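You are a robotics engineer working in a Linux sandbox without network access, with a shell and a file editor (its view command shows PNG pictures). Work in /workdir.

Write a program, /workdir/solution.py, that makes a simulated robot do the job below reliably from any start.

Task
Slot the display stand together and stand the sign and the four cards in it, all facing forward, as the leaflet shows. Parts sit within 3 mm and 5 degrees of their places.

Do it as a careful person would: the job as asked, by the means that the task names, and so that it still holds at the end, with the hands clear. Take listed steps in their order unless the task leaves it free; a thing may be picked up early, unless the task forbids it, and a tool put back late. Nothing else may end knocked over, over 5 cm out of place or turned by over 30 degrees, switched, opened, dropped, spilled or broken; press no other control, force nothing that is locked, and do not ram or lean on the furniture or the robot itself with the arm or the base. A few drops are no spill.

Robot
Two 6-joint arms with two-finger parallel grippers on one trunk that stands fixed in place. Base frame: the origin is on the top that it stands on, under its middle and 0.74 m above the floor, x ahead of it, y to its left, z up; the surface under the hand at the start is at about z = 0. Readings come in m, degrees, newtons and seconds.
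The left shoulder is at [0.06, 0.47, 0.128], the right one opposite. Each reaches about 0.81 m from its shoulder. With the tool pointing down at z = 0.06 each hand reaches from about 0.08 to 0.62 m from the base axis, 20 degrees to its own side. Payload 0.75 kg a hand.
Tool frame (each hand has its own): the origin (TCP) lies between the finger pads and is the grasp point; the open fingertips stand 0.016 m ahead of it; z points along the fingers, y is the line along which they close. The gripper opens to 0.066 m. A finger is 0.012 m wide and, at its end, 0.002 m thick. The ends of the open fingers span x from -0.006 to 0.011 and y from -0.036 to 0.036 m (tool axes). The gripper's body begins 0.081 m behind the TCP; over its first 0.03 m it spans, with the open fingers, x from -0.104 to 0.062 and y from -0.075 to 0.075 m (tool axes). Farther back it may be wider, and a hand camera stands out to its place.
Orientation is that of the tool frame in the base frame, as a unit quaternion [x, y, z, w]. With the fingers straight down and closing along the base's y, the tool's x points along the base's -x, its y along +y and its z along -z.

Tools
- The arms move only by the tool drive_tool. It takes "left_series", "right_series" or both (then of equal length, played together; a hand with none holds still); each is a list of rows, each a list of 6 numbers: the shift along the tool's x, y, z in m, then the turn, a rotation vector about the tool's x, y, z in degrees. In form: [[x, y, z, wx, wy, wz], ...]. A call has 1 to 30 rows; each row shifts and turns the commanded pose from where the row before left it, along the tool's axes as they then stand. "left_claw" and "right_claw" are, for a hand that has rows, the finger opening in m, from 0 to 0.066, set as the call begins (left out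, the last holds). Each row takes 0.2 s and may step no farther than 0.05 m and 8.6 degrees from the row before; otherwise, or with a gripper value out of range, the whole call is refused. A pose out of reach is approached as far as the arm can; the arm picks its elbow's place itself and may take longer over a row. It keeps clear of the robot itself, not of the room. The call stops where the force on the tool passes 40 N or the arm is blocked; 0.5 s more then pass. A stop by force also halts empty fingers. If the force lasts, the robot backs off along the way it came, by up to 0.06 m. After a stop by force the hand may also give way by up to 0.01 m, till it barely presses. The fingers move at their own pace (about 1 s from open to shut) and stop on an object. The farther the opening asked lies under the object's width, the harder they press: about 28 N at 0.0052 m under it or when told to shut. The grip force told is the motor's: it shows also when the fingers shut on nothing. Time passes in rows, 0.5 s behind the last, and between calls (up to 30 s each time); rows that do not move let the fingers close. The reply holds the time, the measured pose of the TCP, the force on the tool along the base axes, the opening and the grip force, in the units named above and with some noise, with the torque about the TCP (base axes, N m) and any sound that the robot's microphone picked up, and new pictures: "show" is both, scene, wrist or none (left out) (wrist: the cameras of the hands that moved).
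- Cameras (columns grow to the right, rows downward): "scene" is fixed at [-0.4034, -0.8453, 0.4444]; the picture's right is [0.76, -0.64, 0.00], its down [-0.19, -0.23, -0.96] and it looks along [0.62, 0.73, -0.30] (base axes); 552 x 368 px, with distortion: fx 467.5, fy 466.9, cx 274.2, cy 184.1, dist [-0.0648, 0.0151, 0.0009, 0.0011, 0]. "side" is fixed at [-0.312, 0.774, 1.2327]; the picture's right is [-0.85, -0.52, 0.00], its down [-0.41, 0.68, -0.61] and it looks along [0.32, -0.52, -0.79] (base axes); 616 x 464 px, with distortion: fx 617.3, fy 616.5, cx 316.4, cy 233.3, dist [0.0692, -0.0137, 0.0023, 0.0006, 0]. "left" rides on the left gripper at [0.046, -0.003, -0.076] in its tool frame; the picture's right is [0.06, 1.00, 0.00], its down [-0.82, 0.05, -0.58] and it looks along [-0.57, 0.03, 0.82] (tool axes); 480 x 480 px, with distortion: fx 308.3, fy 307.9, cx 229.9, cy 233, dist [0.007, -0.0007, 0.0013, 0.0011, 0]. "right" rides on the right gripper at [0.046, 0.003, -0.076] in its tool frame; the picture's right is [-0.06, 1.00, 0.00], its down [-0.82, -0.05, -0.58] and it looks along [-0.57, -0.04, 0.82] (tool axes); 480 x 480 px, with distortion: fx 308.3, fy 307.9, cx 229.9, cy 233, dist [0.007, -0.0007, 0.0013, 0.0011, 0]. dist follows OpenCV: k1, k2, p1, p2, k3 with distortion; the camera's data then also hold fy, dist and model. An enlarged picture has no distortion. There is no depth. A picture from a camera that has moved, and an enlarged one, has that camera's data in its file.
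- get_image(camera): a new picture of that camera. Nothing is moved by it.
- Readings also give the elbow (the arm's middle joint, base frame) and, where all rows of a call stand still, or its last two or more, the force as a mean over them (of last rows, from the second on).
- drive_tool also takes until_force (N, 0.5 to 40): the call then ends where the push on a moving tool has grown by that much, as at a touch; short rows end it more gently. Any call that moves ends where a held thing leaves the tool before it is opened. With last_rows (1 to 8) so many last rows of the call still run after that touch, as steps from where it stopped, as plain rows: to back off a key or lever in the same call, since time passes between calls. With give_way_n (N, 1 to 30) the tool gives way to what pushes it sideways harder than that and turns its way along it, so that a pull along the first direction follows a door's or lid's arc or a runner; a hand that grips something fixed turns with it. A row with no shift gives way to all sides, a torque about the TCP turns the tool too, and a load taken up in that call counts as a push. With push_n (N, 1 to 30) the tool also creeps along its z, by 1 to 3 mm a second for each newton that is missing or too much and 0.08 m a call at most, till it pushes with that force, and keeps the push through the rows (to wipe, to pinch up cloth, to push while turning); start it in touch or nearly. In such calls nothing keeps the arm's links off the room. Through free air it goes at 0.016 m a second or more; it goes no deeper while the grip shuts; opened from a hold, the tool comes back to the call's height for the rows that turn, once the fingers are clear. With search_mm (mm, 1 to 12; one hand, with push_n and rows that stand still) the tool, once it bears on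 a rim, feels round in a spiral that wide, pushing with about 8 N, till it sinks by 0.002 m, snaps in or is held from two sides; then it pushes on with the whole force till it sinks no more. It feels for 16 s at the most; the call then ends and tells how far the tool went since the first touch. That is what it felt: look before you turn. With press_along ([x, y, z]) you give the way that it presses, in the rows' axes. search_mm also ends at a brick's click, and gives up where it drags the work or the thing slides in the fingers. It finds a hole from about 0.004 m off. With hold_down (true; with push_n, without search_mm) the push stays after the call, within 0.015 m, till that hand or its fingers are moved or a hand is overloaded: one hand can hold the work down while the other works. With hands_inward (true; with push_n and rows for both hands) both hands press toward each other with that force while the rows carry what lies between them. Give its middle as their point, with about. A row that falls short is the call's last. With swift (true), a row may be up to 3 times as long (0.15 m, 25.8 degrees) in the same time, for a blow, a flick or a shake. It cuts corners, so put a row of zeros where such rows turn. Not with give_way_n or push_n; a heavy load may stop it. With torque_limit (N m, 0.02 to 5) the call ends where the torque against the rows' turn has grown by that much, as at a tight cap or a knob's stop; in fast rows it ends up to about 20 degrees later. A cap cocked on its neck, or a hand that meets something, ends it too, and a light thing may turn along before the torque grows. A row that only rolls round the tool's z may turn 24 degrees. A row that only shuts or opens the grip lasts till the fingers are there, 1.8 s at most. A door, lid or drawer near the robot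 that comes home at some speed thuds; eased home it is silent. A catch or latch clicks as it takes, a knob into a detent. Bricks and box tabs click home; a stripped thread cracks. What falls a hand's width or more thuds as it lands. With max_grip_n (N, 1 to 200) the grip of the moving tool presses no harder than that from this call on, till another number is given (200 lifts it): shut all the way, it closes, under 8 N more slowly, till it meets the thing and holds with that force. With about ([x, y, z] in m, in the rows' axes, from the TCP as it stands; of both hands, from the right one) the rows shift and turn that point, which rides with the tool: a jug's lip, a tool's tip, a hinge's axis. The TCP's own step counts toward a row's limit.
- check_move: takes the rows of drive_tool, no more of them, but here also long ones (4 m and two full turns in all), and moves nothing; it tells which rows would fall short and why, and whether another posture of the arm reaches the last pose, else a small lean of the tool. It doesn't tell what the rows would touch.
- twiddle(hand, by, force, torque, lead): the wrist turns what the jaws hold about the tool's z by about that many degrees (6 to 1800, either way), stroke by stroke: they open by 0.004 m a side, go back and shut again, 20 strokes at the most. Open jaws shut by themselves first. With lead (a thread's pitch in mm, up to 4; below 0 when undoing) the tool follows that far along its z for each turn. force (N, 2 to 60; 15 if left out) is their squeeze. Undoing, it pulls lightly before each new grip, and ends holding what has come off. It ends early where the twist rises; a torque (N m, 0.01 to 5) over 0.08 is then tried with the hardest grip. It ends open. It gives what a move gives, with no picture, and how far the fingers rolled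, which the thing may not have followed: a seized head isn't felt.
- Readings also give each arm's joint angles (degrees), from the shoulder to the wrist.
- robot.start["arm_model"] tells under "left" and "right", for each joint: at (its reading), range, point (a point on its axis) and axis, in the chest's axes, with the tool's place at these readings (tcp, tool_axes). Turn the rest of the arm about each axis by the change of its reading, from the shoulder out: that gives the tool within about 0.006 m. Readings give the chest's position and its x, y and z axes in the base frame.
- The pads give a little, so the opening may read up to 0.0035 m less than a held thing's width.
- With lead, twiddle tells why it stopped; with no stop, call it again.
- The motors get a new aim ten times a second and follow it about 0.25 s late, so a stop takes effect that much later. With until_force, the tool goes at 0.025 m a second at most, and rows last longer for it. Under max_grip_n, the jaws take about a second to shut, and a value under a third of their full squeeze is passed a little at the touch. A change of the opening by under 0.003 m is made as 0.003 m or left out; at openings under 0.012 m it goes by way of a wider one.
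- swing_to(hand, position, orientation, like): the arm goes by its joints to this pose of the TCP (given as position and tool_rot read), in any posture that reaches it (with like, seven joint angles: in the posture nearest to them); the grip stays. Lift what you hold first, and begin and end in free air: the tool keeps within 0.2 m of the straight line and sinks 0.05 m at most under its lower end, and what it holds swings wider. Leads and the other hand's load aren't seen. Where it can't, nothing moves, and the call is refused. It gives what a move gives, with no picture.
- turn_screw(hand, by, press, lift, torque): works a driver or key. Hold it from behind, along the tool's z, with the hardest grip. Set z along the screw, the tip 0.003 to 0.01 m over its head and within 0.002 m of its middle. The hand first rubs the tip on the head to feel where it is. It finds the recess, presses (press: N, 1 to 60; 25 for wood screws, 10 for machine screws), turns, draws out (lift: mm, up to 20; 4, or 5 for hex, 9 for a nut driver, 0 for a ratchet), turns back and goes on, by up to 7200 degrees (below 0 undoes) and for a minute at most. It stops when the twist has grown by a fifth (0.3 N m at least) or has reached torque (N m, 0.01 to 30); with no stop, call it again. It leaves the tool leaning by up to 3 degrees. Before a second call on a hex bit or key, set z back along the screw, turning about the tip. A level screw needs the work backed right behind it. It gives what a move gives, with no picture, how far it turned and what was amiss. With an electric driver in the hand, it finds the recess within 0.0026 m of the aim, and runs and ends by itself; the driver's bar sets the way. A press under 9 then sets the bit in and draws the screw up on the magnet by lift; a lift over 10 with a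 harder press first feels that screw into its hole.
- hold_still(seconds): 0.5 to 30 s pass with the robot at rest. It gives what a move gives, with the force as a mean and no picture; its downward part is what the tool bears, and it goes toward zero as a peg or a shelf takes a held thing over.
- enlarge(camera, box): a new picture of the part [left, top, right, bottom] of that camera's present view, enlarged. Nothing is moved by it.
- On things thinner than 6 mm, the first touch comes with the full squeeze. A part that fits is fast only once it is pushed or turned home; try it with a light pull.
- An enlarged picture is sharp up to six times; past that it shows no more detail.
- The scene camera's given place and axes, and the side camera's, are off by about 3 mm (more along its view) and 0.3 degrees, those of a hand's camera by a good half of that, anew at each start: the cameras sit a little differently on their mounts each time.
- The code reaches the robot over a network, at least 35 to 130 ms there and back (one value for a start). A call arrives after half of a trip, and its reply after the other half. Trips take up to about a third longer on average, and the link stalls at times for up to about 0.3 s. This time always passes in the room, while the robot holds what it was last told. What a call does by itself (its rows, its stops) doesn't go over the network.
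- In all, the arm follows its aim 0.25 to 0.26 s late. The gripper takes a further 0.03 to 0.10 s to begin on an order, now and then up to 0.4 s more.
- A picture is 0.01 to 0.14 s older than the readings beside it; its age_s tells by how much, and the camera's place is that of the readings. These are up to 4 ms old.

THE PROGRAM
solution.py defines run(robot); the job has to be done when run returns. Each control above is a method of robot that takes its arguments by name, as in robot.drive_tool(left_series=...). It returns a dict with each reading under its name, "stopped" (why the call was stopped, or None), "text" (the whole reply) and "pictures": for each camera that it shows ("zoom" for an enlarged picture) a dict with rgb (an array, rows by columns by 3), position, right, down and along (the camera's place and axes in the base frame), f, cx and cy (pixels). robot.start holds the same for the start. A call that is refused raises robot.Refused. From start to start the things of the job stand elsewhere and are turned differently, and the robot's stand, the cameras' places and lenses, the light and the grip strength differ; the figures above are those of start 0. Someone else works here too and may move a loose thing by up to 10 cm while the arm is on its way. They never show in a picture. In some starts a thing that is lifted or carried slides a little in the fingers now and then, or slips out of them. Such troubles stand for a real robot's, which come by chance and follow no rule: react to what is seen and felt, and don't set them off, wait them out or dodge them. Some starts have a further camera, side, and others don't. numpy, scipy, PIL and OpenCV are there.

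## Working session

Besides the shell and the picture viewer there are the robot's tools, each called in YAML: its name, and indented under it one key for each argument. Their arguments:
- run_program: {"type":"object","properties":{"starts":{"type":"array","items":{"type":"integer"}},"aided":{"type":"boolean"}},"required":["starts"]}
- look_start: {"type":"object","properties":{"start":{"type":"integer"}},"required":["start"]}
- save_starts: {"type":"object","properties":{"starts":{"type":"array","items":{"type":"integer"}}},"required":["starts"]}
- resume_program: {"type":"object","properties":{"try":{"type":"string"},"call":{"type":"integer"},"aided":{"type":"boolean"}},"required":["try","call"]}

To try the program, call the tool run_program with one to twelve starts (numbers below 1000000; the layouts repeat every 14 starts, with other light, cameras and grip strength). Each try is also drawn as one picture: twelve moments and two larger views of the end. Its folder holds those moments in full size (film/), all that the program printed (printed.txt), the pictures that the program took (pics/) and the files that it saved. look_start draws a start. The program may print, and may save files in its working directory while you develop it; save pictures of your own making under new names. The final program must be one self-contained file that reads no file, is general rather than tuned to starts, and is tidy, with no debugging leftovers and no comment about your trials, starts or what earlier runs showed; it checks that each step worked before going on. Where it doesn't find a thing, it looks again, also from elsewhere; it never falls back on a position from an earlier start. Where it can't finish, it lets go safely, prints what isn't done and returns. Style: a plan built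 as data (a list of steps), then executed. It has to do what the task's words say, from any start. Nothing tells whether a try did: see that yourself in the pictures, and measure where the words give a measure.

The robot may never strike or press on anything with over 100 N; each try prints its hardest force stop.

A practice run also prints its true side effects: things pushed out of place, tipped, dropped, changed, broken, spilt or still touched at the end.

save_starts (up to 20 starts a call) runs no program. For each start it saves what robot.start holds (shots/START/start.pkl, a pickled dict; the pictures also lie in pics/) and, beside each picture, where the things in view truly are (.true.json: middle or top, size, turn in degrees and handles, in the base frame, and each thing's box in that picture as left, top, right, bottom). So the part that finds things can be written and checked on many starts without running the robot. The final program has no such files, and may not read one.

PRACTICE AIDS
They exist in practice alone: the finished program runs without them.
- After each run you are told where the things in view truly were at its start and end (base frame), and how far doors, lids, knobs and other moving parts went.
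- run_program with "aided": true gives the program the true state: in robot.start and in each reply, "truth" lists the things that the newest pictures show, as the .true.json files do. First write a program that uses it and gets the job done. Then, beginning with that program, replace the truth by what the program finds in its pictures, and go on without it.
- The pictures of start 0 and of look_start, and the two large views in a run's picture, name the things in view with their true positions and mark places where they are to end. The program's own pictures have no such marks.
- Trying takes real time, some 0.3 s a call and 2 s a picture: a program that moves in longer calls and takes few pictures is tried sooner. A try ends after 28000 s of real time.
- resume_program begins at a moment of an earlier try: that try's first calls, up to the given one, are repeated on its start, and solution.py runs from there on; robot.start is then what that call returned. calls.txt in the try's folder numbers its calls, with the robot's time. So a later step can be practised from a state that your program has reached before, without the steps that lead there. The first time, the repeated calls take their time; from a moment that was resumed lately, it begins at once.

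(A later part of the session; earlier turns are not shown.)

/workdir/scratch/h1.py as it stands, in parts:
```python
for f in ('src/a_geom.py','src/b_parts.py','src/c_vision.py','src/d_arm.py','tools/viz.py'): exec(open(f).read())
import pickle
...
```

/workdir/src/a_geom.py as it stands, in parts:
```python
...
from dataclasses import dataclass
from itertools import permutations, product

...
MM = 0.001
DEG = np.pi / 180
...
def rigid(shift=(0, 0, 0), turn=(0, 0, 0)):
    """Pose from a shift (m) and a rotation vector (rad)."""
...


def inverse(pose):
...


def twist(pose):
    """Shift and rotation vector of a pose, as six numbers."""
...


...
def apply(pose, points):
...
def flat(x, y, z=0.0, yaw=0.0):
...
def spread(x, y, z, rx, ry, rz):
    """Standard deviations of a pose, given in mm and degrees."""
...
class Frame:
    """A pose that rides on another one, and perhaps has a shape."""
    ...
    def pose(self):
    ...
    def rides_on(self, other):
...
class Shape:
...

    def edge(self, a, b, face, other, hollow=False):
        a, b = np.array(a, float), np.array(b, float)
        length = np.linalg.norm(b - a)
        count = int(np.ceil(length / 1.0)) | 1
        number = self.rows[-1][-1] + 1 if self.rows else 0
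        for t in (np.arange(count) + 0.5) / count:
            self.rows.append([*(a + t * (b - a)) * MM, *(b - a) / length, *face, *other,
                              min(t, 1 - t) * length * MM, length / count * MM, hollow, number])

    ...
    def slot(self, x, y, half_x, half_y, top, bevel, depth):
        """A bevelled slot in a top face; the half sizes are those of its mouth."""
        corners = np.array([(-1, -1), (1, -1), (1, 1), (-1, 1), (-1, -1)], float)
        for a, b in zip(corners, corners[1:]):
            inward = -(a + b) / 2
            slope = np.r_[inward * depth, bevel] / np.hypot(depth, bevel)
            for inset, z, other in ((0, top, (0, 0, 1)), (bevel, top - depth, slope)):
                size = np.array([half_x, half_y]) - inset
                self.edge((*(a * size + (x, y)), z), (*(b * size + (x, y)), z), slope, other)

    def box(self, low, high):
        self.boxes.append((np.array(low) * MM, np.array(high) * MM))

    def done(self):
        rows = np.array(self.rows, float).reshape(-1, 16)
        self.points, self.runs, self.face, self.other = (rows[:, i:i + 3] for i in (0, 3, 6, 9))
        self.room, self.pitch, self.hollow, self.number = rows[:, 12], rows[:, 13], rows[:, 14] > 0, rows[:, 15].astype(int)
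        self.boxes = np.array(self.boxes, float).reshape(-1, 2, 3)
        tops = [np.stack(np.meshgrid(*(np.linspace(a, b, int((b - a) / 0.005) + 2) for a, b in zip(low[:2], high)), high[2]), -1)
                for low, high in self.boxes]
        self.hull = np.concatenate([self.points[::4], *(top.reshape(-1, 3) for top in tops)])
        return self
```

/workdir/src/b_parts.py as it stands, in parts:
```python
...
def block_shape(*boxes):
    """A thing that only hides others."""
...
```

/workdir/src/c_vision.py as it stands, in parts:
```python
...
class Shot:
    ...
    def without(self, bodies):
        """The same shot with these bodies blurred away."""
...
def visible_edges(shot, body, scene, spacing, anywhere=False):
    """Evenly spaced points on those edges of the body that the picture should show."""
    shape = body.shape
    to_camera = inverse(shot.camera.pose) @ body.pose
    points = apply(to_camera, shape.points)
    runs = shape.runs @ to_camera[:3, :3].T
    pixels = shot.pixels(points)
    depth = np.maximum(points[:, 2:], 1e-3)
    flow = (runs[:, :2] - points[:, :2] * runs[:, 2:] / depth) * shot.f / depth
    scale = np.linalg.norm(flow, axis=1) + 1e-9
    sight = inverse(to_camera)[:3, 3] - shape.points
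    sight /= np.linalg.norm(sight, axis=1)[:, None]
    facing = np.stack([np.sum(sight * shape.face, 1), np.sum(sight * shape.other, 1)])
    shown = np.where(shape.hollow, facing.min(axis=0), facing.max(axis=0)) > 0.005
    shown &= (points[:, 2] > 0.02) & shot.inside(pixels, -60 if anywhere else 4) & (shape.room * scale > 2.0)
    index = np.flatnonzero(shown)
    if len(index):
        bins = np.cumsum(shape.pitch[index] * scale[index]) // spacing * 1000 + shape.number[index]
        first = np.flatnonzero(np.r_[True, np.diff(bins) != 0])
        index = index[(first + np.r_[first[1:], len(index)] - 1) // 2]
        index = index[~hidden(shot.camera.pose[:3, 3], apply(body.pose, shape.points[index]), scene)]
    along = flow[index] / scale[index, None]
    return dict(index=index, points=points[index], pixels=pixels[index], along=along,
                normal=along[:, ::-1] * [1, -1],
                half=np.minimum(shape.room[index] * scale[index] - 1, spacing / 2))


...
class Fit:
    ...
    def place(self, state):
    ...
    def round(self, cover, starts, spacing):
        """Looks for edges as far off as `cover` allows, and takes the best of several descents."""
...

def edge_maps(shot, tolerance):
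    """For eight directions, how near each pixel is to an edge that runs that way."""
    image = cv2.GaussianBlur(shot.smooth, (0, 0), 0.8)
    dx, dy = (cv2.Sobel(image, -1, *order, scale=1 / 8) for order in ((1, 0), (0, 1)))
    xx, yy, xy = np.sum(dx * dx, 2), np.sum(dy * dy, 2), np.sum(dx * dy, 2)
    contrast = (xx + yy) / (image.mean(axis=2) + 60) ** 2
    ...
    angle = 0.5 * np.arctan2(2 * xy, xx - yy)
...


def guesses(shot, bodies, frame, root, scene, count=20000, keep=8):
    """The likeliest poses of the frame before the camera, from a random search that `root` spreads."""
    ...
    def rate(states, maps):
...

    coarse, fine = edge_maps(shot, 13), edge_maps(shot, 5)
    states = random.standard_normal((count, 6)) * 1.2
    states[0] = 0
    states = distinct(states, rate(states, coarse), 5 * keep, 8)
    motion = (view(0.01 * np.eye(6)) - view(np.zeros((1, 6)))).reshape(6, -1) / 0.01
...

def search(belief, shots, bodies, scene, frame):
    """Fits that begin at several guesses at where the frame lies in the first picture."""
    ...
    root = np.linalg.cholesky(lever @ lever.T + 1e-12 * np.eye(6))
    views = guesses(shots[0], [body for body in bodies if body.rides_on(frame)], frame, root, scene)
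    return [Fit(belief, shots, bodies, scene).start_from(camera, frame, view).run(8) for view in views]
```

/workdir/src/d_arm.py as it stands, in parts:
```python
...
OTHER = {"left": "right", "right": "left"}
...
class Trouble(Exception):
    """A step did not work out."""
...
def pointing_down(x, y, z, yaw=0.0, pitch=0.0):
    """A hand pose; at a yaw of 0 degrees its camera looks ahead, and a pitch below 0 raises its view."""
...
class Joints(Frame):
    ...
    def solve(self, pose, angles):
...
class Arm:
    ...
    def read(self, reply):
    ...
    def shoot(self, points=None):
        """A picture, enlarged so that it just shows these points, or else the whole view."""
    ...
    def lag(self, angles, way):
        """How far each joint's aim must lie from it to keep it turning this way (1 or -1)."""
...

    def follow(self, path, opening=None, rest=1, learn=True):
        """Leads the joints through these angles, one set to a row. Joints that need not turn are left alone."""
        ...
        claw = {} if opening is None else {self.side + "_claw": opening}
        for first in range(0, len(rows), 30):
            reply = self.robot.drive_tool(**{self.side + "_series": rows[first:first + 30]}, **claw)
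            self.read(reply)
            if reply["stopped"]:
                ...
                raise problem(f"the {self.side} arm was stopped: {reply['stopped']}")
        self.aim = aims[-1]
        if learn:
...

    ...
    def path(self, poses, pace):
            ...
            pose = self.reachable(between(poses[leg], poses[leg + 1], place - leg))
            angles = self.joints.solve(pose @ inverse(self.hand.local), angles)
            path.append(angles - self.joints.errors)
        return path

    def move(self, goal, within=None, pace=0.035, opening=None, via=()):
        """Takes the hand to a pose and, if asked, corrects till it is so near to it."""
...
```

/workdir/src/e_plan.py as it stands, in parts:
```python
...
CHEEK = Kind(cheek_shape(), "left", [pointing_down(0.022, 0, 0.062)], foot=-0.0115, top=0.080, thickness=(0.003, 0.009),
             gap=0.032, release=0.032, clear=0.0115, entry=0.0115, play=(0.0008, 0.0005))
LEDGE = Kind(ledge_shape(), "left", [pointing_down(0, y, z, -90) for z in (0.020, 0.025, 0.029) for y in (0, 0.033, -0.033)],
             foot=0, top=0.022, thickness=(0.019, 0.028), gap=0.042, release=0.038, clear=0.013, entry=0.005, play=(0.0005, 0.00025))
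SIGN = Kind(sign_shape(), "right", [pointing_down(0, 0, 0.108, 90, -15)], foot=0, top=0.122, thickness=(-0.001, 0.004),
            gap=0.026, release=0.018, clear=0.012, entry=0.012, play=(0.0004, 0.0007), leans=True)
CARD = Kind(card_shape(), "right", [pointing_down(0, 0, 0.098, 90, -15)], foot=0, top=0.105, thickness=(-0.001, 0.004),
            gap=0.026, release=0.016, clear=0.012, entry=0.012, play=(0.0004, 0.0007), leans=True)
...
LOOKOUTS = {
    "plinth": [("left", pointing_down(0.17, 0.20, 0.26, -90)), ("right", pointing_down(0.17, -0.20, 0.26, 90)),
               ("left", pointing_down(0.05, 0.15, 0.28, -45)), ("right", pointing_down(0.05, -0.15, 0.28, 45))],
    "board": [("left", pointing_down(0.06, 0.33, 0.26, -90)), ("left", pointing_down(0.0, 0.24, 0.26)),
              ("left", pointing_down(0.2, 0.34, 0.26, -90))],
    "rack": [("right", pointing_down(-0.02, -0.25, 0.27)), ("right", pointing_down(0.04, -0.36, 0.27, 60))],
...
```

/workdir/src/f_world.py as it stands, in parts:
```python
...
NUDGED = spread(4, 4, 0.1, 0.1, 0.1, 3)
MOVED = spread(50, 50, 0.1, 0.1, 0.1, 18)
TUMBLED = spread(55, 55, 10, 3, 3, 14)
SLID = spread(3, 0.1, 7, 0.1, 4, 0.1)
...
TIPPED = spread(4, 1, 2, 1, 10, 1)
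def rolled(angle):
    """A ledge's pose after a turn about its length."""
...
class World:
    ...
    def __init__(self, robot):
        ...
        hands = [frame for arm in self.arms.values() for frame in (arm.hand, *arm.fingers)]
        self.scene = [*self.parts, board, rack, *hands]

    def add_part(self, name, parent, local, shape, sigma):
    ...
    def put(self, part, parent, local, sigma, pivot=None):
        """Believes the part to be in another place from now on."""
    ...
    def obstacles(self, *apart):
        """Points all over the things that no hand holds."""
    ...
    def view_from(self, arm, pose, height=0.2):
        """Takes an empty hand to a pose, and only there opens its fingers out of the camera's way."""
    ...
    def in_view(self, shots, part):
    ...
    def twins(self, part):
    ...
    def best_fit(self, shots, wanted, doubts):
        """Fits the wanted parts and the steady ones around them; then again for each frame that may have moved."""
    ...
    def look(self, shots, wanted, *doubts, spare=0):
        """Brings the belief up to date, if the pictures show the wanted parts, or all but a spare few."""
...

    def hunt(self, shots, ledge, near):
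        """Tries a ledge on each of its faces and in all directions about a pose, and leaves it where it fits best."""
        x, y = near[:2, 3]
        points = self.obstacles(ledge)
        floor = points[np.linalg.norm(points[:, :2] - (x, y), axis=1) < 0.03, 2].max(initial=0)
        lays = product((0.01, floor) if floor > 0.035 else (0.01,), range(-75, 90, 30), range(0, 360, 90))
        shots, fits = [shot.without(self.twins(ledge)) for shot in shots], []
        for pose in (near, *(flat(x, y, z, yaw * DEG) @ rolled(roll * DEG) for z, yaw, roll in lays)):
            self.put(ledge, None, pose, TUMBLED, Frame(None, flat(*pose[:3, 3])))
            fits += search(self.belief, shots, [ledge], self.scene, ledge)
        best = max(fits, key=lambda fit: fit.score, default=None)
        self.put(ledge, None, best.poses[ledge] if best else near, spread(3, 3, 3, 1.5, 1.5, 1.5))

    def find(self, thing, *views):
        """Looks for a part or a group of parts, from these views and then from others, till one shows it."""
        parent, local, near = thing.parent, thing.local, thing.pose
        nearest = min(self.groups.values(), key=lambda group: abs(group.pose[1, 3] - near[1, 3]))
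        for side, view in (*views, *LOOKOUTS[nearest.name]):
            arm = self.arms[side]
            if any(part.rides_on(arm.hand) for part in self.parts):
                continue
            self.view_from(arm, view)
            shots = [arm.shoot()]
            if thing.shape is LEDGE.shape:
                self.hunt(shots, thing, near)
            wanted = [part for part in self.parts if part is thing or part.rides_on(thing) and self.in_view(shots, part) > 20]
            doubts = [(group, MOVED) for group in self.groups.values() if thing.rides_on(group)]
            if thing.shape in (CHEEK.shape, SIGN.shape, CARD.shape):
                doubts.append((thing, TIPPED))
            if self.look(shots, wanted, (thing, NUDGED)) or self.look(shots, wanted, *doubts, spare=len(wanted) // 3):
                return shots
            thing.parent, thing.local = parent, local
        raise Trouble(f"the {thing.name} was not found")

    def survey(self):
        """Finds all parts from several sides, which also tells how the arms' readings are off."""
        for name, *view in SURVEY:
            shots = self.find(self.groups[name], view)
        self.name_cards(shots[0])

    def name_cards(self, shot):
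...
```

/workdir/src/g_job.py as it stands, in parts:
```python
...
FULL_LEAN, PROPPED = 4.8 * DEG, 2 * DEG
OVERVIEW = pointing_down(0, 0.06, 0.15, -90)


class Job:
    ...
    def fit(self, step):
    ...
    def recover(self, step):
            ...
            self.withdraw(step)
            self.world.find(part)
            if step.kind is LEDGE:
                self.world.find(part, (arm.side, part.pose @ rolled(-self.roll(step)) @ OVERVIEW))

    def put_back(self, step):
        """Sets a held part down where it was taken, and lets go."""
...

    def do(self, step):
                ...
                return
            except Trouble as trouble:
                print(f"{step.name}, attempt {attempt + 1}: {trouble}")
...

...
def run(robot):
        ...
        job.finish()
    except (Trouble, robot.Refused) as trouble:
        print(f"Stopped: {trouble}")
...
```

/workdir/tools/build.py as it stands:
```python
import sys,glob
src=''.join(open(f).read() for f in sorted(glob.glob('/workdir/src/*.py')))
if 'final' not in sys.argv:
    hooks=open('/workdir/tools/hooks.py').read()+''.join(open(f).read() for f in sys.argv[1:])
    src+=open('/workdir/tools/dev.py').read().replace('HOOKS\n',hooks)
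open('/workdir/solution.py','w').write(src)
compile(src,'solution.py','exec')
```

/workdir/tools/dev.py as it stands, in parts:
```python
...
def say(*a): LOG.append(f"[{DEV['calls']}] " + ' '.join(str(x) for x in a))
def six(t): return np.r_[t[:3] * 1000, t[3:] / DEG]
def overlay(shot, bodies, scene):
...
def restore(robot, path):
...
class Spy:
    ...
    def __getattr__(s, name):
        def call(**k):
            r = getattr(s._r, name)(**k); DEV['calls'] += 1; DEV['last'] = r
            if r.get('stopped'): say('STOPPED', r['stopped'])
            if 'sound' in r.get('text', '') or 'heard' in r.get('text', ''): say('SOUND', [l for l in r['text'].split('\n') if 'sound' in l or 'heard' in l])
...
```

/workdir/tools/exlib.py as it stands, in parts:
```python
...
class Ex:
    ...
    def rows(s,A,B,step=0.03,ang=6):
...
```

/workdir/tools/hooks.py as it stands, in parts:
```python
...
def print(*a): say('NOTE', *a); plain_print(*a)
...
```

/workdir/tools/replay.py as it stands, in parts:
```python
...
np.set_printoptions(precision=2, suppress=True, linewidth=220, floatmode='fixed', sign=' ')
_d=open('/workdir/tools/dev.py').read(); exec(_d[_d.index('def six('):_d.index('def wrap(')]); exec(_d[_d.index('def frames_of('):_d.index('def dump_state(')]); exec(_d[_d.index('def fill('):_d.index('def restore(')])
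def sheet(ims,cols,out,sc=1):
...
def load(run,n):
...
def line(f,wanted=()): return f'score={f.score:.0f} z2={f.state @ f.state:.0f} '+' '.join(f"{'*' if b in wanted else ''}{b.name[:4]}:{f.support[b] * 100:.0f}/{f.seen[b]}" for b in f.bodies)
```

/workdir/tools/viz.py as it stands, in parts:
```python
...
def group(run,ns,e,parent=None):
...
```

View /workdir/runs/022_start12/film.png

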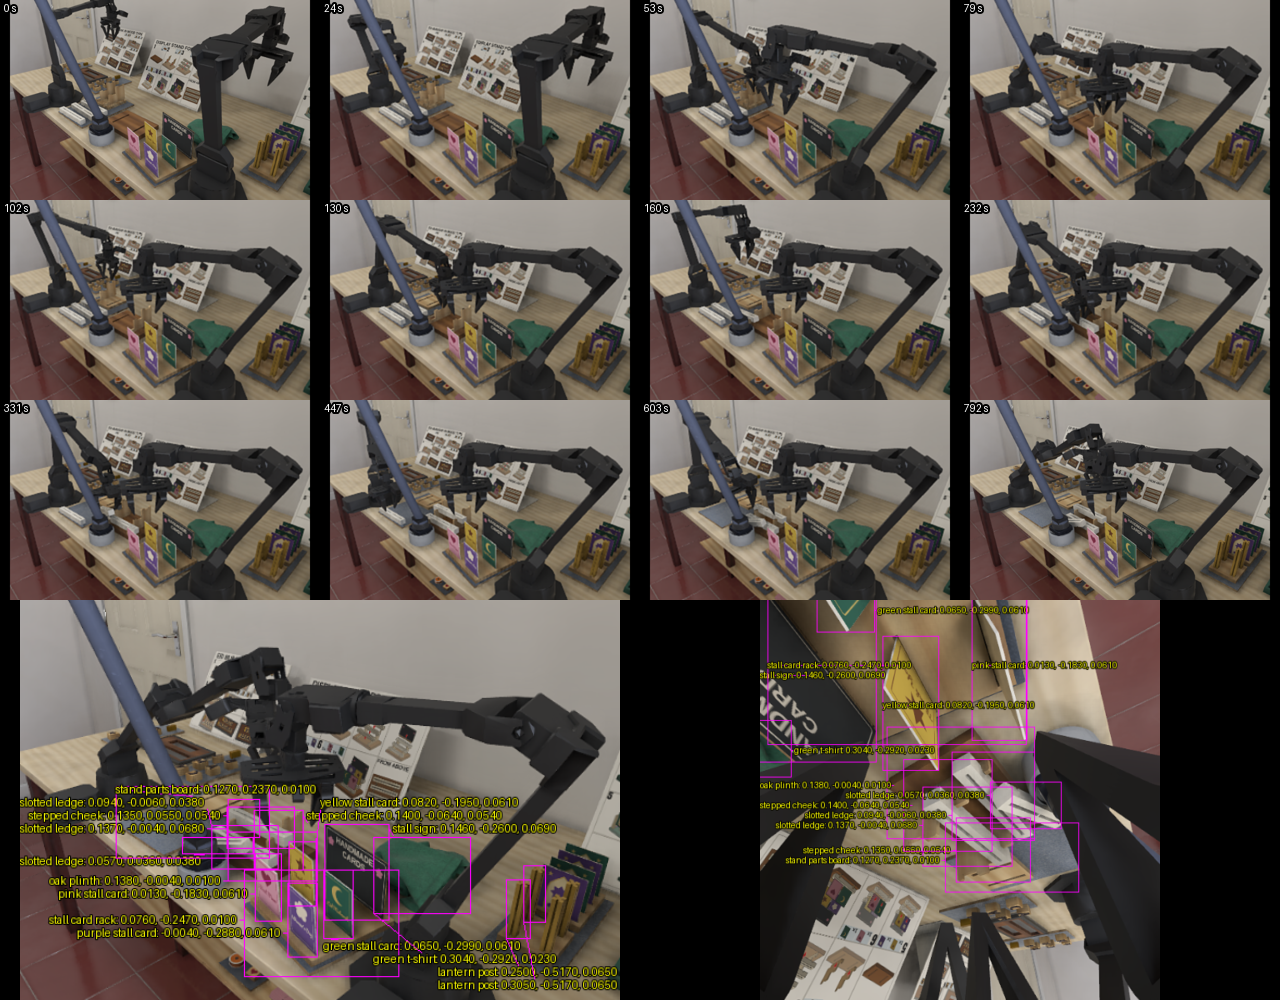

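```bash
cd /workdir && awk -F'[][]' '$2>=203' runs/022_start12/log.txt | grep "move\|grip\|NOTE" | cut -c1-120 | head -48; d=runs/022_start2; grep -h "look2[78]\|look3[6-9]\|look40\|look4[89]" $d/log.txt | cut -c1-170; grep -h "look2[78]" runs/022_start12/log.txt | cut -c1-170; SC=0.8 python3 tools/mont.py scratch/m.png 4 $d/look0{27,28,36,37,48,49}.jpg runs/022_start12/look02{7,8}.jpg
```

```text
[204]   move left [48.2, 35.5, 72.5] err [5.0, 10.8, -29.0, 0.2, -0.4, 5.9]
[205] NOTE top ledge, attempt 2: the top ledge is not where it was
[206]   move left [55.5, 42.8, 144.3] err [2.1, 0.8, -32.7, 0.6, -1.2, 7.0]
[207]   move left [170.0, 200.0, 260.0] err [-11.3, 25.6, -24.3, 0.1, 0.5, 5.5]
[209]   move left [25.4, 119.0, 150.4] err [-0.2, 15.8, -26.1, 1.1, -0.5, 6.1]
[211]   move left [54.3, 41.0, 86.6] err [-1.2, 8.2, -17.1, 0.9, -0.4, 6.2]
[213]   move left [54.4, 40.9, 79.9] err [-0.7, 2.7, -13.7, 1.0, -0.3, 6.5]
[218]   move left [59.7, 12.3, 92.0] err [14.3, 1.1, -6.1, 0.4, 0.7, 12.9]
[223]   move left [59.7, 12.3, 66.0] err [-9.0, -1.5, -36.5, 2.3, -3.7, 49.0]
[224]   grip 0 0.0 21.5
[224] NOTE top ledge, attempt 3: the top ledge was not gripped
[225]   grip 0.038 0.038 0.2
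[226]   move left [56.1, 12.9, 146.6] err [8.4, -10.9, 39.7, -0.0, 0.0, -0.0]
[227]   move left [170.0, 200.0, 260.0] err [-187.2, -113.8, 155.2, -10.9, -16.2, 37.2]
[228]   grip 0.066 0.066 0.1
[230]   move left [16.2, 129.6, 154.0] err [-104.5, 3.0, 79.2, 6.0, -5.6, 49.9]
[232]   move left [53.9, 40.8, 86.7] err [-34.5, -2.7, -15.3, 6.3, -6.1, 49.9]
[234]   move left [53.8, 40.8, 80.7] err [-37.0, -1.6, -21.0, 6.4, -6.4, 50.0]
[239]   move left [59.3, 11.1, 89.0] err [-5.7, -0.8, -21.6, 6.5, -6.5, 49.9]
[249]   move left [59.3, 11.1, 63.0] err [-1.3, 1.7, -32.1, 5.1, -5.5, 39.6]
[250]   grip 0 0.0 22.3
[250] NOTE top ledge, attempt 4: the top ledge was not gripped
[251]   grip 0.038 0.038 0.0
[252]   move left [54.1, 18.7, 135.1] err [-23.0, 28.9, -191.2, 20.9, -19.6, 43.8]
[253]   move left [170.0, 200.0, 260.0] err [-191.9, -52.2, -92.9, 8.4, -21.0, 81.3]
[254]   grip 0.066 0.066 0.0
[257]   move left [19.2, 129.7, 152.6] err [-107.4, 118.3, 20.8, 9.5, -10.3, 90.3]
[260]   move left [54.6, 40.6, 85.4] err [-167.9, 43.7, -84.4, 18.6, -19.7, 150.9]
[261] NOTE Stopped: row 15 steps farther than a row can; nothing moved
[261] NOTE Not done: top ledge
[139] look27 OK 1.6s z2=7 plin:47/64 chee:78/40 chee:67/54 ledg:45/78 *ledg:68/95 ledg:77/73 sign:36/23 yell:65/22 gree:59/20 pink:74/18 purp:67/21 mv [1.8, 0.5, 1.1, 0.1
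[141] look28 OK 0.8s z2=3 plin:53/46 chee:77/34 chee:66/25 ledg:44/94 *ledg:63/72 ledg:75/84 sign:60/26 yell:57/24 gree:62/20 pink:65/24 purp:64/22 mv [-0.3, -0.2, 0.2, -
[160] look36 OK 1.4s z2=2 plin:50/63 chee:79/40 chee:69/57 ledg:45/78 *ledg:65/99 ledg:77/72 sign:50/23 yell:68/22 gree:65/20 pink:75/18 purp:72/21 mv [0.1, 0.0, -0.3, -0
[162] look37 OK 0.8s z2=2 plin:54/38 chee:76/33 chee:80/27 ledg:41/81 *ledg:56/102 ledg:76/97 sign:51/21 yell:57/25 gree:59/16 pink:63/25 purp:66/19 mv [-0.6, -0.1, -0.9,
[164] look38 OK 1.5s z2=3 plin:60/78 chee:55/50 chee:67/31 ledg:22/122 *ledg:48/121 ledg:91/17 mv [0.5, 1.0, -0.6, -0.1, -0.1, -0.2]
[172] look39 FAIL 2.6s z2=25 WIDE plin:66/108 chee:62/117 chee:52/112 *ledg:64/255 *ledg:34/306 sign:0/3 gree:2/13 mv [0.8, 2.2, 22.4, -5.1, 0.2, 1.5]
[172] look40 OK 3.4s z2=23 WIDE plin:66/116 chee:60/117 chee:66/105 *ledg:65/254 *ledg:66/275 sign:0/0 gree:0/0 mv [0.4, -0.8, 17.6, -24.9, -0.3, 1.7]
[220] look48 OK 0.9s z2=2 plin:74/45 chee:74/31 chee:68/36 ledg:78/62 ledg:79/65 *ledg:68/118 sign:73/26 yell:62/20 gree:47/18 pink:57/20 purp:41/19 mv [-0.0, 0.2, -0.1, 
[222] look49 OK 0.5s z2=0 *ledg:63/62 mv [-0.1, -1.1, -0.1, 0.0, 0.2, 0.1]
[145] look27 OK 0.8s z2=7 plin:56/53 chee:80/37 chee:73/47 ledg:71/65 *ledg:72/100 ledg:75/83 sign:56/29 yell:50/22 gree:58/20 pink:67/23 purp:75/20 mv [0.4, 0.1, 3.9, -2
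[147] look28 OK 1.0s z2=2 plin:64/55 chee:76/30 chee:64/41 ledg:53/86 *ledg:51/64 ledg:72/99 sign:61/32 yell:42/26 gree:54/18 pink:57/26 purp:68/21 mv [-1.0, 0.3, 0.4, 0.
```

View /workdir/scratch/m.png

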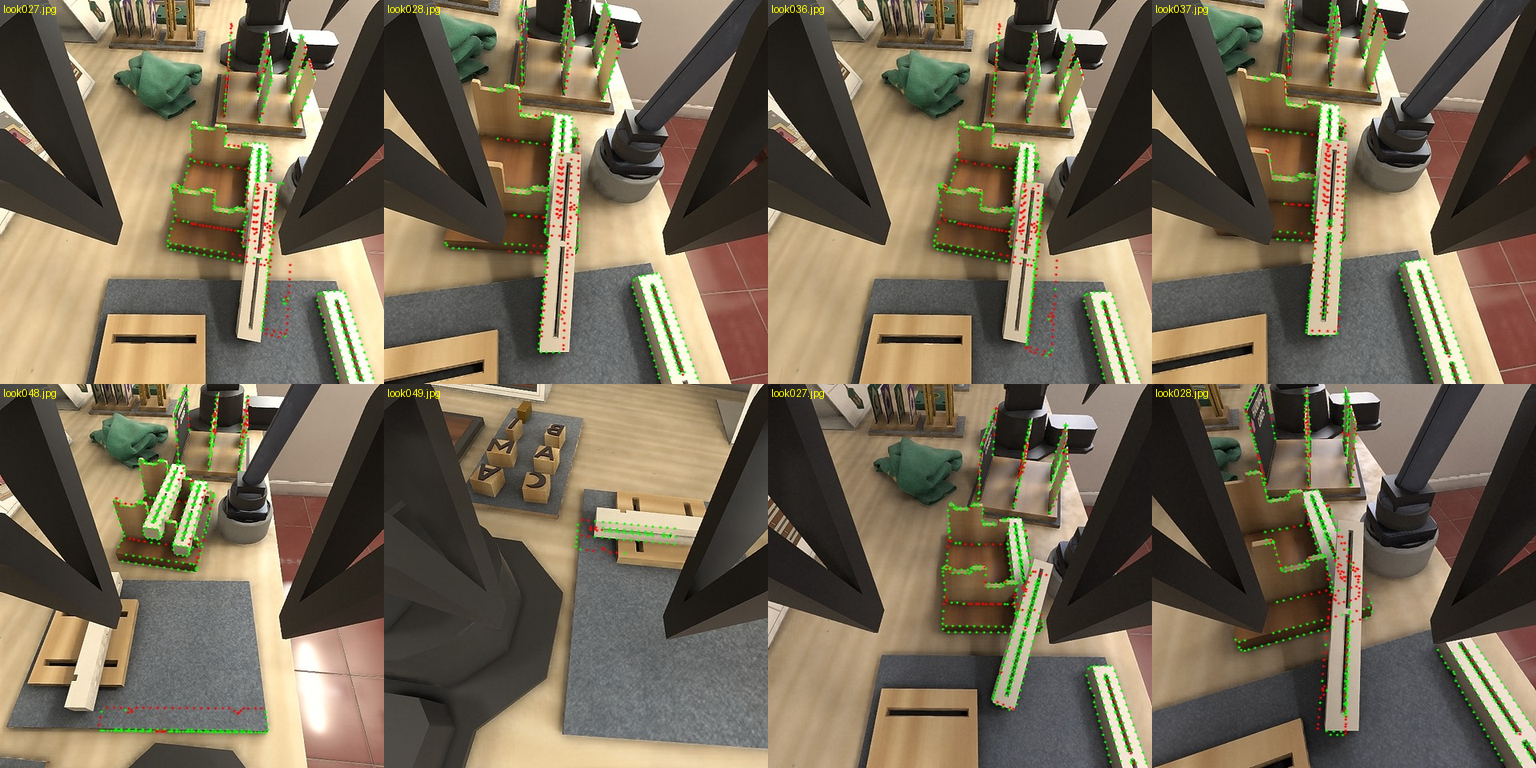

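```bash
cd /workdir && cat > exp/short1.py <<'E'
def run(robot):
    import glob
    j = restore(robot, '/workdir/runs/022_start12/snap0196.pkl'); arm = j.arms['left']
    j.world.view_from(arm, pointing_down(0.06, 0.12, 0.15, -90))
    arm.move(pointing_down(0.048, 0.0355, 0.15, -87)); print(DEV['last']['text'][:300])
    arm.move(pointing_down(0.048, 0.0355, 0.085, -87)); print(DEV['last']['text'][:900]); print(sorted(DEV['last']))
    print(arm.aim / DEG, arm.joints.angles / DEG)
    arm.follow([], rest=3); print(arm.joints.angles / DEG, DEV['last']['text'][:200])
    arm.move(pointing_down(0.06, 0.12, 0.15, -90)); print(arm.aim / DEG, arm.joints.angles / DEG)
E
python3 tools/build.py exp/short1.py; sed -n 203,205p runs/022_start12/calls.txt | cut -c1-300
```

```text
203 501.8 s enlarge
204 536.0 s drive_tool
205 536.0 s enlarge
```

resume_program:
  try: "022_start12"
  call: 196

```text
start 12: the program crashed; ended at 459 s after 0 calls; force stops 0; side effects: stand ledge1 is still touched; picture: runs/023_start12/film.png
truly, at the start (base frame, m): oak plinth middle [0.138, -0.006, 0.01], turned -88.0 degrees; stepped cheek middle [0.205, 0.275, 0.054], turned -88.0 degrees; stepped cheek middle [0.208, 0.205, 0.054], turned -88.0 degrees; slotted ledge middle [-0.006, 0.235, 0.019], turned -87.0 degrees; slotted ledge middle [0.051, 0.234, 0.019], turned -90.0 degrees; slotted ledge middle [0.107, 0.232, 0.019], turned -86.0 degrees; green stall card middle [0.065, -0.299, 0.061], turned -100.0 degrees; pink stall card middle [0.013, -0.183, 0.061], turned -100.0 degrees; purple stall card middle [-0.004, -0.288, 0.061], turned -100.0 degrees; yellow stall card middle [0.082, -0.195, 0.061], turned -100.0 degrees; stall sign middle [0.146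, -0.26, 0.069], turned -100.0 degrees; lantern post middle [0.305, -0.517, 0.065], turned -90.0 degrees; lantern post middle [0.25, -0.517, 0.065], turned -90.0 degrees; purple lantern panel middle [0.356, -0.545, 0.057], turned -90.0 degrees; lantern post middle [0.305, -0.573, 0.065], turned -90.0 degrees; green lantern panel middle [0.39, -0.545, 0.057], turned -90.0 degrees
truly, at the end (base frame, m): oak plinth middle [0.138, -0.004, 0.01], turned -87.0 degrees; stepped cheek middle [0.135, 0.055, 0.054], turned -87.0 degrees; stepped cheek middle [0.14, -0.064, 0.054], turned -87.0 degrees; slotted ledge middle [0.146, 0.027, 0.138], turned -84.0 degrees; slotted ledge middle [0.137, -0.005, 0.068], turned -87.0 degrees; slotted ledge middle [0.093, -0.006, 0.038], turned -87.0 degrees; green stall card middle [0.065, -0.299, 0.061], turned -100.0 degrees; pink stall card middle [0.013, -0.183, 0.061], turned -100.0 degrees; purple stall card middle [-0.004, -0.288, 0.061], turned -100.0 degrees; yellow stall card middle [0.082, -0.195, 0.061], turned -100.0 degrees; stall sign middle [0.146, -0.26, 0.069], turned -100.0 degrees; stall card rack middle [0.076, -0.247, 0.01], turned -100.0 degrees; stand parts board middle [0.127, 0.237, 0.01], turned -87.0 degrees; green t-shirt middle [0.304, -0.292, 0.023], its own corners (two of the hem, then the upper outer ends) [[0.215, -0.312, 0.002], [0.285, -0.371, 0.015], [0.359, -0.38, 0.011], [0.269, -0.191, 0.001]], the middle of its top edge [0.411, -0.325, 0.014], 24% lying open; lantern post middle [0.25, -0.517, 0.065], turned -90.0 degrees; display stand leaflet middle [0.537, 0.087, 0.133], turned -89.0 degrees
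EXC FileNotFoundError(2, 'No such file or directory')
Traceback (most recent call last):
  File "solution.py", line 1451, in run
    j = DEV['job']; snap(j); pickle.dump(MOVES, open('moves.pkl', 'wb'))
                    ~~~~^^^
  File "solution.py", line 1390, in snap
    pickle.dump(dump_state(j), open(f"snap{DEV['calls']:04d}.pkl", 'wb'))
                ~~~~~~~~~~^^^
  File "solution.py", line 1369, in dump_state
    frames = frames_of(j); ix = lambda f: None if f is None else frames.index(f)
  File "solution.py", line 1367, in frames_of
    def frames_of(j): return list(dict.fromkeys([*j.belief.frames, *j.world.scene]))
                                                  ^^^^^^^^
AttributeError: 'NoneType' object has no attribute 'belief'
```

```bash
cd /workdir && ls runs/022_start12 | grep snap | tr '\n' ' '; sed -i 's/snap0196/snap0197/' exp/short1.py; python3 tools/build.py exp/short1.py
```

```text
snap0014.pkl snap0055.pkl snap0086.pkl snap0096.pkl snap0131.pkl snap0141.pkl snap0149.pkl snap0185.pkl snap0197.pkl snap0205.pkl snap0224.pkl snap0250.pkl snap0261.pkl 
```

resume_program:
  try: "022_start12"
  call: 197

```text
start 12: the program ran to its end; ended at 471 s after 6 calls; force stops 0; side effects: stand ledge1 is still touched; picture: runs/024_start12/film.png
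truly, at the start (base frame, m): oak plinth middle [0.138, -0.006, 0.01], turned -88.0 degrees; stepped cheek middle [0.205, 0.275, 0.054], turned -88.0 degrees; stepped cheek middle [0.208, 0.205, 0.054], turned -88.0 degrees; slotted ledge middle [-0.006, 0.235, 0.019], turned -87.0 degrees; slotted ledge middle [0.051, 0.234, 0.019], turned -90.0 degrees; slotted ledge middle [0.107, 0.232, 0.019], turned -86.0 degrees; green stall card middle [0.065, -0.299, 0.061], turned -100.0 degrees; pink stall card middle [0.013, -0.183, 0.061], turned -100.0 degrees; purple stall card middle [-0.004, -0.288, 0.061], turned -100.0 degrees; yellow stall card middle [0.082, -0.195, 0.061], turned -100.0 degrees; stall sign middle [0.146, -0.26, 0.069], turned -100.0 degrees; lantern post middle [0.305, -0.517, 0.065], turned -90.0 degrees; lantern post middle [0.25, -0.517, 0.065], turned -90.0 degrees; purple lantern panel middle [0.356, -0.545, 0.057], turned -90.0 degrees; lantern post middle [0.305, -0.573, 0.065], turned -90.0 degrees; green lantern panel middle [0.39, -0.545, 0.057], turned -90.0 degrees
truly, at the end (base frame, m): oak plinth middle [0.138, -0.004, 0.01], turned -87.0 degrees; stepped cheek middle [0.135, 0.055, 0.054], turned -87.0 degrees; stepped cheek middle [0.14, -0.064, 0.054], turned -87.0 degrees; slotted ledge middle [0.056, 0.036, 0.039], turned -78.0 degrees; slotted ledge middle [0.137, -0.004, 0.068], turned -87.0 degrees; slotted ledge middle [0.093, -0.006, 0.038], turned -87.0 degrees; green stall card middle [0.065, -0.299, 0.061], turned -100.0 degrees; pink stall card middle [0.013, -0.183, 0.061], turned -100.0 degrees; purple stall card middle [-0.004, -0.288, 0.061], turned -100.0 degrees; yellow stall card middle [0.082, -0.195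, 0.061], turned -100.0 degrees; stall sign middle [0.146, -0.26, 0.069], turned -100.0 degrees; stall card rack middle [0.076, -0.247, 0.01], turned -100.0 degrees; stand parts board middle [0.127, 0.237, 0.01], turned -87.0 degrees; green t-shirt middle [0.304, -0.292, 0.023], its own corners (two of the hem, then the upper outer ends) [[0.215, -0.312, 0.002], [0.285, -0.371, 0.015], [0.359, -0.38, 0.011], [0.269, -0.191, 0.001]], the middle of its top edge [0.411, -0.325, 0.014], 24% lying open; lantern post middle [0.25, -0.517, 0.065], turned -90.0 degrees; crescent type block middle [0.249, 0.429, 0.02], turned -86.0 degrees
time_s: 467.0
left_position: [0.0443, 0.0357, 0.153]
left_tool_rot: [0.665, 0.747, -0.007, -0.011]
left_ft_force: [0.1, 6.4, -2.5]
left_mean force: [0.3, 5.55, -1.97]
left_ft_torque: [-0.18, 0.03, 0.0]
left_grip_width: 0.066
left_finger_force: 0.1
left_joint angles: [91.4, 15.8, 0.0, 83.4, 1.6, 81.0
time_s: 467.8
left_position: [0.0443, 0.0353, 0.1525]
left_tool_rot: [0.665, 0.747, -0.008, -0.011]
left_ft_force: [0.2, 0.3, 2.2]
left_ft_torque: [0.14, 0.04, 0.01]
left_grip_width: 0.066
left_finger_force: 0.1
left_joint angles: [91.4, 15.9, 0.0, 83.4, 1.6, 80.8, 7.6]
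left_elbow: [0.0569, 0.3311, 0.4]
left hand out of reach, approached as far as the arm can: row 1 (row 1: the arm would meet the robot's body; short by 0.018 m and 0.0 degrees)
right_position: [0.0456, -0.2139, 0.198]
right_tool_rot: [-0.518, 0.846, 0.041, 0.117]
right_ft_force: [0.1, -0.5, -0.4]
right_ft_torque: [0.01, -0.02, 0.0]
right_grip_width: 0.066
right_finger_force: 0.1
right_joint angles: [101.8, -25.5, 0.0, 121.8, -11.5, 75.0, 41.0]
right_elbow: [0.075, -0.544, 0.4238]
left joints allow a turn about the tool's z of: [50.0, -160.0]
chest position: [-0.0001, 0.0001, 0.1281]
chest axes: [[1.0, 0.0, 0.0], [0.0, 1.0
['chest axes', 'chest position', 'left hand out of reach, approached as far as the arm can', "left joints allow a turn about the tool's z of", 'left_elbow', 'left_finger_force', 'left_ft_force', 'left_ft_torque', 'left_grip_width', 'left_joint angles', 'left_position', 'left_tool_rot', 'pictures', 'right_elbow', 'right_finger_force', 'right_ft_force', 'right_ft_torque', 'right_grip_width', 'right_joint angles', 'right_position', 'right_tool_rot', 'stopped', 'text', 'time_s']
[ 90.86  18.62  91.64   1.53  69.45   7.10] [ 91.34  15.90  83.34   1.58  80.93   7.69]
[ 91.34  15.91  83.38   1.58  80.87   7.68] time_s: 469.0
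left_position: [0.0443, 0.0353, 0.1522]
left_tool_rot: [0.665, 0.747, -0.008, -0.011]
left_ft_force: [0.3, 1.0, 2.1]
left_mean force: [-0.07, 0.9, 1.63]
left_ft_torque: [0.11, -0.02, -0.
[ 89.13  -1.91 105.44   1.37  74.61   2.26] [89.65 -1.37 94.88  1.71 86.57  2.98]
```

```bash
cd /workdir && cat > tools/ed.py <<'E'
def sub(f,a,b):
    f='/workdir/'+f; s=open(f).read(); assert s.count(a)==1,(f,s.count(a),a); open(f,'w').write(s.replace(a,b))
def cut(f,a,b,new):
    f='/workdir/'+f; s=open(f).read(); i=s.index(a); k=s.index(b,i); open(f,'w').write(s[:i]+new+s[k:])
E
python3 - <<'E'
exec(open('/workdir/tools/ed.py').read())
d='src/d_arm.py'
cut(d,'        for first in range(0, len(rows), 30):','        self.aim = aims[-1]','''        for first in range(0, len(rows), 30):
            self.drive(**{self.side + "_series": rows[first:first + 30]}, **claw)
''')
sub(d,'''    def follow(self''','''    def drive(self, **orders):
        try:
            reply = self.robot.drive_tool(**orders)
        except self.robot.Refused as refusal:
            raise Trouble(f"a move of the {self.side} arm was refused: {refusal}") from None
        self.read(reply)
        if reply["stopped"]:
            self.aim = self.joints.angles
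            raise (Slipped if "left the tool" in reply["stopped"] else Trouble)(reply["stopped"])
        if "out of reach" in reply["text"]:
            self.aim = self.joints.angles + self.lag(self.joints.angles, np.zeros(6))
            raise Trouble(f"the {self.side} arm fell short of its way")

    def follow(self''')
sub(d,'''            angles = self.joints.solve(pose @ inverse(self.hand.local), angles)
''','''            before, angles = angles, self.joints.solve(pose @ inverse(self.hand.local), angles)
            if np.abs(angles - before).max() > 35 * DEG:
                raise Trouble(f"the {self.side} arm cannot follow that way")
''')
a='src/a_geom.py'
sub(a,'def edge(self, a, b, face, other, hollow=False):\n','def edge(self, a, b, face, other, hollow=False, grazing=0.005):\n        """An edge between two faces. It shows if one faces the eye by more than `grazing`, or in a hollow, if both do."""\n')
sub(a,'length / count * MM, hollow, number])','length / count * MM, hollow, grazing, number])')
cut(a,'            for inset, z, other in','    def box(','''            for inset, z, face in ((0, top, (0, 0, 1)), (bevel, top - depth, slope)):
                size = np.array([half_x, half_y]) - inset
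                self.edge((*(a * size + (x, y)), z), (*(b * size + (x, y)), z), face, (0, 0, 1), True, 0.15 if not inset else 0.02)

''')
cut(a,'        rows = np.array(self.rows, float)','        self.boxes = np.array(self.boxes','''        rows = np.array(self.rows, float).reshape(-1, 17)
        self.points, self.runs, self.face, self.other = (rows[:, i:i + 3] for i in (0, 3, 6, 9))
        self.room, self.pitch, self.hollow, self.grazing = rows[:, 12:16].T
        self.number = rows[:, 16].astype(int)
''')
c='src/c_vision.py'
sub(c,'facing.max(axis=0)) > 0.005','facing.max(axis=0)) > shape.grazing')
sub(c,'''    coarse, fine = edge_maps(shot, 13), edge_maps(shot, 5)
''','''    coarse, fine = edge_maps(shot, 13), edge_maps(shot, 5)
''')
sub(c,'def edge_maps(shot, tolerance):','@lru_cache(maxsize=2)\ndef edge_maps(shot, tolerance):')
sub(a,'from itertools','from functools import lru_cache\nfrom itertools')
w='src/f_world.py'
sub(w,'''        self.scene = [*self.parts, board, rack, *hands]
''','''        trunk = Frame(None, np.eye(4), block_shape(((-35, -35, 0), (35, 35, 90))), "trunk")
        self.scene = [*self.parts, board, rack, *hands, trunk]
''')
cut(w,'    def hunt(','    def survey(','''    def hunt(self, shots, ledge, near):
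        """Tries a ledge about a pose on each of its faces, in all directions, and by the stand also on it or propped against it."""
        x, y = near[:2, 3]
        points = self.obstacles(ledge)
        floor = points[np.linalg.norm(points[:, :2] - (x, y), axis=1) < 0.06, 2].max(initial=0)
        levels = [(0.01, 0)] + [(0.03, -20), (0.06, -20), (0.06, 0), (0.09, 0)] * int(floor > 0.035)
        lays = [flat(x, y, z, yaw * DEG) @ rigid(turn=(slope * DEG, 0, 0))
                for (z, slope), yaw in product(levels, range(-75, 90, 30)) if z < 0.02 or abs(yaw) < 50]
        shots, fits = [shot.without(self.twins(ledge)) for shot in shots], []
        for lay, roll in product([near, *lays], range(0, 360, 90)):
            self.put(ledge, None, lay @ rolled(roll * DEG), TUMBLED, Frame(None, flat(*lay[:3, 3])))
            fits += search(self.belief, shots, [ledge], self.scene, ledge, keep=3)
        best = max(fits, key=lambda fit: fit.score, default=None)
        self.put(ledge, None, best.poses[ledge] if best else near, spread(3, 3, 3, 1.5, 1.5, 1.5))

    def find(self, thing, *views):
        """Looks for a part or a group of parts, from these views and then from others, till one shows it."""
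        parent, local, near = thing.parent, thing.local, thing.pose
        nearest = min(self.groups.values(), key=lambda group: abs(group.pose[1, 3] - near[1, 3]))
        for side, view in (*views, *LOOKOUTS[nearest.name]):
            arm = self.arms[side]
            if any(part.rides_on(arm.hand) for part in self.parts):
                continue
            try:
                self.view_from(arm, view)
            except Trouble:
                continue
            shots = [arm.shoot()]
            if thing.shape is LEDGE.shape:
                shots.append(self.arms[OTHER[side]].shoot(near[:3, 3] * (1, 1, 0.5) + np.r_[np.eye(3), -np.eye(3)] * (0.12, 0.15, 0.05)))
                self.hunt(shots, thing, near)
            wanted = [part for part in self.parts if part is thing or part.rides_on(thing) and self.in_view(shots, part) > 20]
            doubts = [(group, MOVED) for group in self.groups.values() if thing.rides_on(group)]
            if thing.shape in (CHEEK.shape, SIGN.shape, CARD.shape):
                doubts.append((thing, TIPPED))
            if self.look(shots, wanted, (thing, NUDGED)) or self.look(shots, wanted, *doubts, spare=len(wanted) // 3):
                return shots
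            thing.parent, thing.local = parent, local
        raise Trouble(f"the {thing.name} was not found")

''')
sub(w,'TUMBLED = spread(55, 55, 10, 3, 3, 14)','TUMBLED = spread(45, 45, 10, 6, 4, 14)')
sub(c,'def search(belief, shots, bodies, scene, frame):','def search(belief, shots, bodies, scene, frame, keep=8):')
sub(c,'frame, root, scene)\n    return','frame, root, scene, keep)\n    return')
sub(c,'def guesses(shot, bodies, frame, root, scene, count=20000, keep=8):','def guesses(shot, bodies, frame, root, scene, keep):')
sub(c,'standard_normal((count, 6))','standard_normal((20000, 6))')
sub(c,'rate(states, coarse), 5 * keep, 8)','rate(states, coarse), 40, 8)')
g='src/g_job.py'
cut(g,'            self.world.find(part)\n','    def put_back','''            if step.kind is not LEDGE:
                self.world.find(part)
                return
            for height in (0.24, 0.18):
                x, y, _ = apply(part.pose, (0, 0, step.kind.top / 2))
                heading = np.arctan2(-part.pose[0, 1], part.pose[1, 1])
                self.world.find(part, (arm.side, flat(x, y, 0, heading) @ pointing_down(0, 0.06, height, -90)))

''')
sub(g,'OVERVIEW = pointing_down(0, 0.06, 0.15, -90)\n','')
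sub(g,'except (Trouble, robot.Refused) as trouble','except Trouble as trouble')
sub('tools/dev.py',"            if r.get('stopped')","            if 'out of reach' in r.get('text', ''): say('NOTE short', [l[-150:] for l in r['text'].split('\\n') if 'out of reach' in l])\n            if r.get('stopped')")
E
cat > scratch/t4.py <<'E'
exec(open('/workdir/tools/replay.py').read())
for run,n,near in [('022_start2',27,flat(0.102,0.106,0.102)),('022_start2',28,flat(0.102,0.106,0.102)),('022_start2',48,flat(0.185,0.255,0.02)),('022_start12',28,flat(0.104,0.072,0.086))]:
    j,shots,wanted,doubts=load('runs/'+run,n); w=j.world; l=wanted[0]
    t=time.time(); w.hunt(shots,l,near); f=w.best_fit(shots,[l],[]); print(run,n,six(twist(l.pose)).round(),round(time.time()-t),line(f,[l])[:110])
E
python3 scratch/t4.py
```

```text
022_start2 27 [ 95.00 136.00  79.00  20.00  99.00  -0.00] 28 score=127 z2=5 plin:51/57 chee:78/39 chee:71/51 ledg:51/62 *ledg:67/72 ledg:76/73 sign:36/23 yell:65/22 gree:5
022_start2 28 [117.00 126.00  16.00  -8.00 -88.00  -4.00] 30 score=93 z2=2 plin:51/47 chee:77/34 chee:66/25 ledg:44/91 *ledg:45/38 ledg:75/83 sign:60/26 yell:57/24 gree:62
022_start2 48 [206.00 256.00  40.00   1.00 -90.00   3.00] 5 score=144 z2=2 plin:74/45 chee:74/31 chee:68/36 ledg:78/62 ledg:79/65 *ledg:65/60 sign:73/26 yell:63/20 gree:4
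022_start12 28 [ 96.00 113.00  33.00  -6.00   4.00 -18.00] 32 score=133 z2=9 plin:71/45 chee:76/30 chee:75/34 ledg:72/62 *ledg:61/132 ledg:72/98 sign:61/32 yell:41/26 gree:
```

```bash
cd /workdir && cat > scratch/t5.py <<'E'
exec(open('/workdir/tools/replay.py').read())
j,shots,wanted,doubts=load('runs/022_start2',28); w=j.world; l=wanted[0]
sh=[s.without(w.twins(l)) for s in shots]; sh[0].raw=sh[0].smooth; ims=[]
for z,slope,roll in [(0.03,-20,0),(0.04,-15,0),(0.03,-20,90),(0.01,0,-90)]:
    lay=flat(0.102,0.106,z,-15*DEG)@rigid(turn=(slope*DEG,0,0))
    w.put(l,None,lay@rolled(roll*DEG),TUMBLED,Frame(None,flat(*lay[:3,3])))
    fs=sorted(search(w.belief,sh,[l],w.scene,l,keep=3),key=lambda f:-f.score)
    for f in fs: print(z,slope,roll,line(f),six(twist(f.poses[l])).round())
    f=fs[0]; f.place(f.state); ims.append(overlay(sh[0],[l],w.scene)); f.place(0*f.state)
sheet(ims,4,'scratch/m.png',0.9)
E
python3 scratch/t5.py
```

```text
0.03 -20 0 score=5 z2=3 ledg:47/149 [105.00 127.00  45.00 -16.00   2.00  -8.00]
0.03 -20 0 score=5 z2=2 ledg:46/155 [105.00 127.00  43.00 -22.00   1.00  -7.00]
0.03 -20 0 score=-13 z2=2 ledg:27/120 [ 98.00 126.00  30.00 -11.00   2.00 -12.00]
0.04 -15 0 score=5 z2=2 ledg:46/153 [105.00 127.00  43.00 -22.00   1.00  -7.00]
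0.04 -15 0 score=-16 z2=1 ledg:26/145 [ 97.00 129.00  37.00 -11.00   1.00 -15.00]
0.04 -15 0 score=-17 z2=1 ledg:25/153 [ 98.00 127.00  44.00 -12.00  -0.00 -14.00]
0.03 -20 90 score=1 z2=3 ledg:43/59 [ 88.00 120.00  41.00  -8.00  97.00 -22.00]
0.03 -20 90 score=1 z2=4 ledg:42/60 [ 92.00 131.00  54.00  -6.00  96.00 -20.00]
0.03 -20 90 score=-0 z2=2 ledg:41/54 [ 90.00 130.00  36.00  -7.00  95.00 -20.00]
0.01 0 -90 score=4 z2=1 ledg:47/37 [117.00 126.00  16.00  -8.00 -89.00  -4.00]
0.01 0 -90 score=4 z2=11 ledg:57/49 [100.00 114.00  -8.00  -9.00 -85.00  -2.00]
0.01 0 -90 score=2 z2=4 ledg:49/51 [103.00 128.00   6.00  -4.00 -85.00  -9.00]
```

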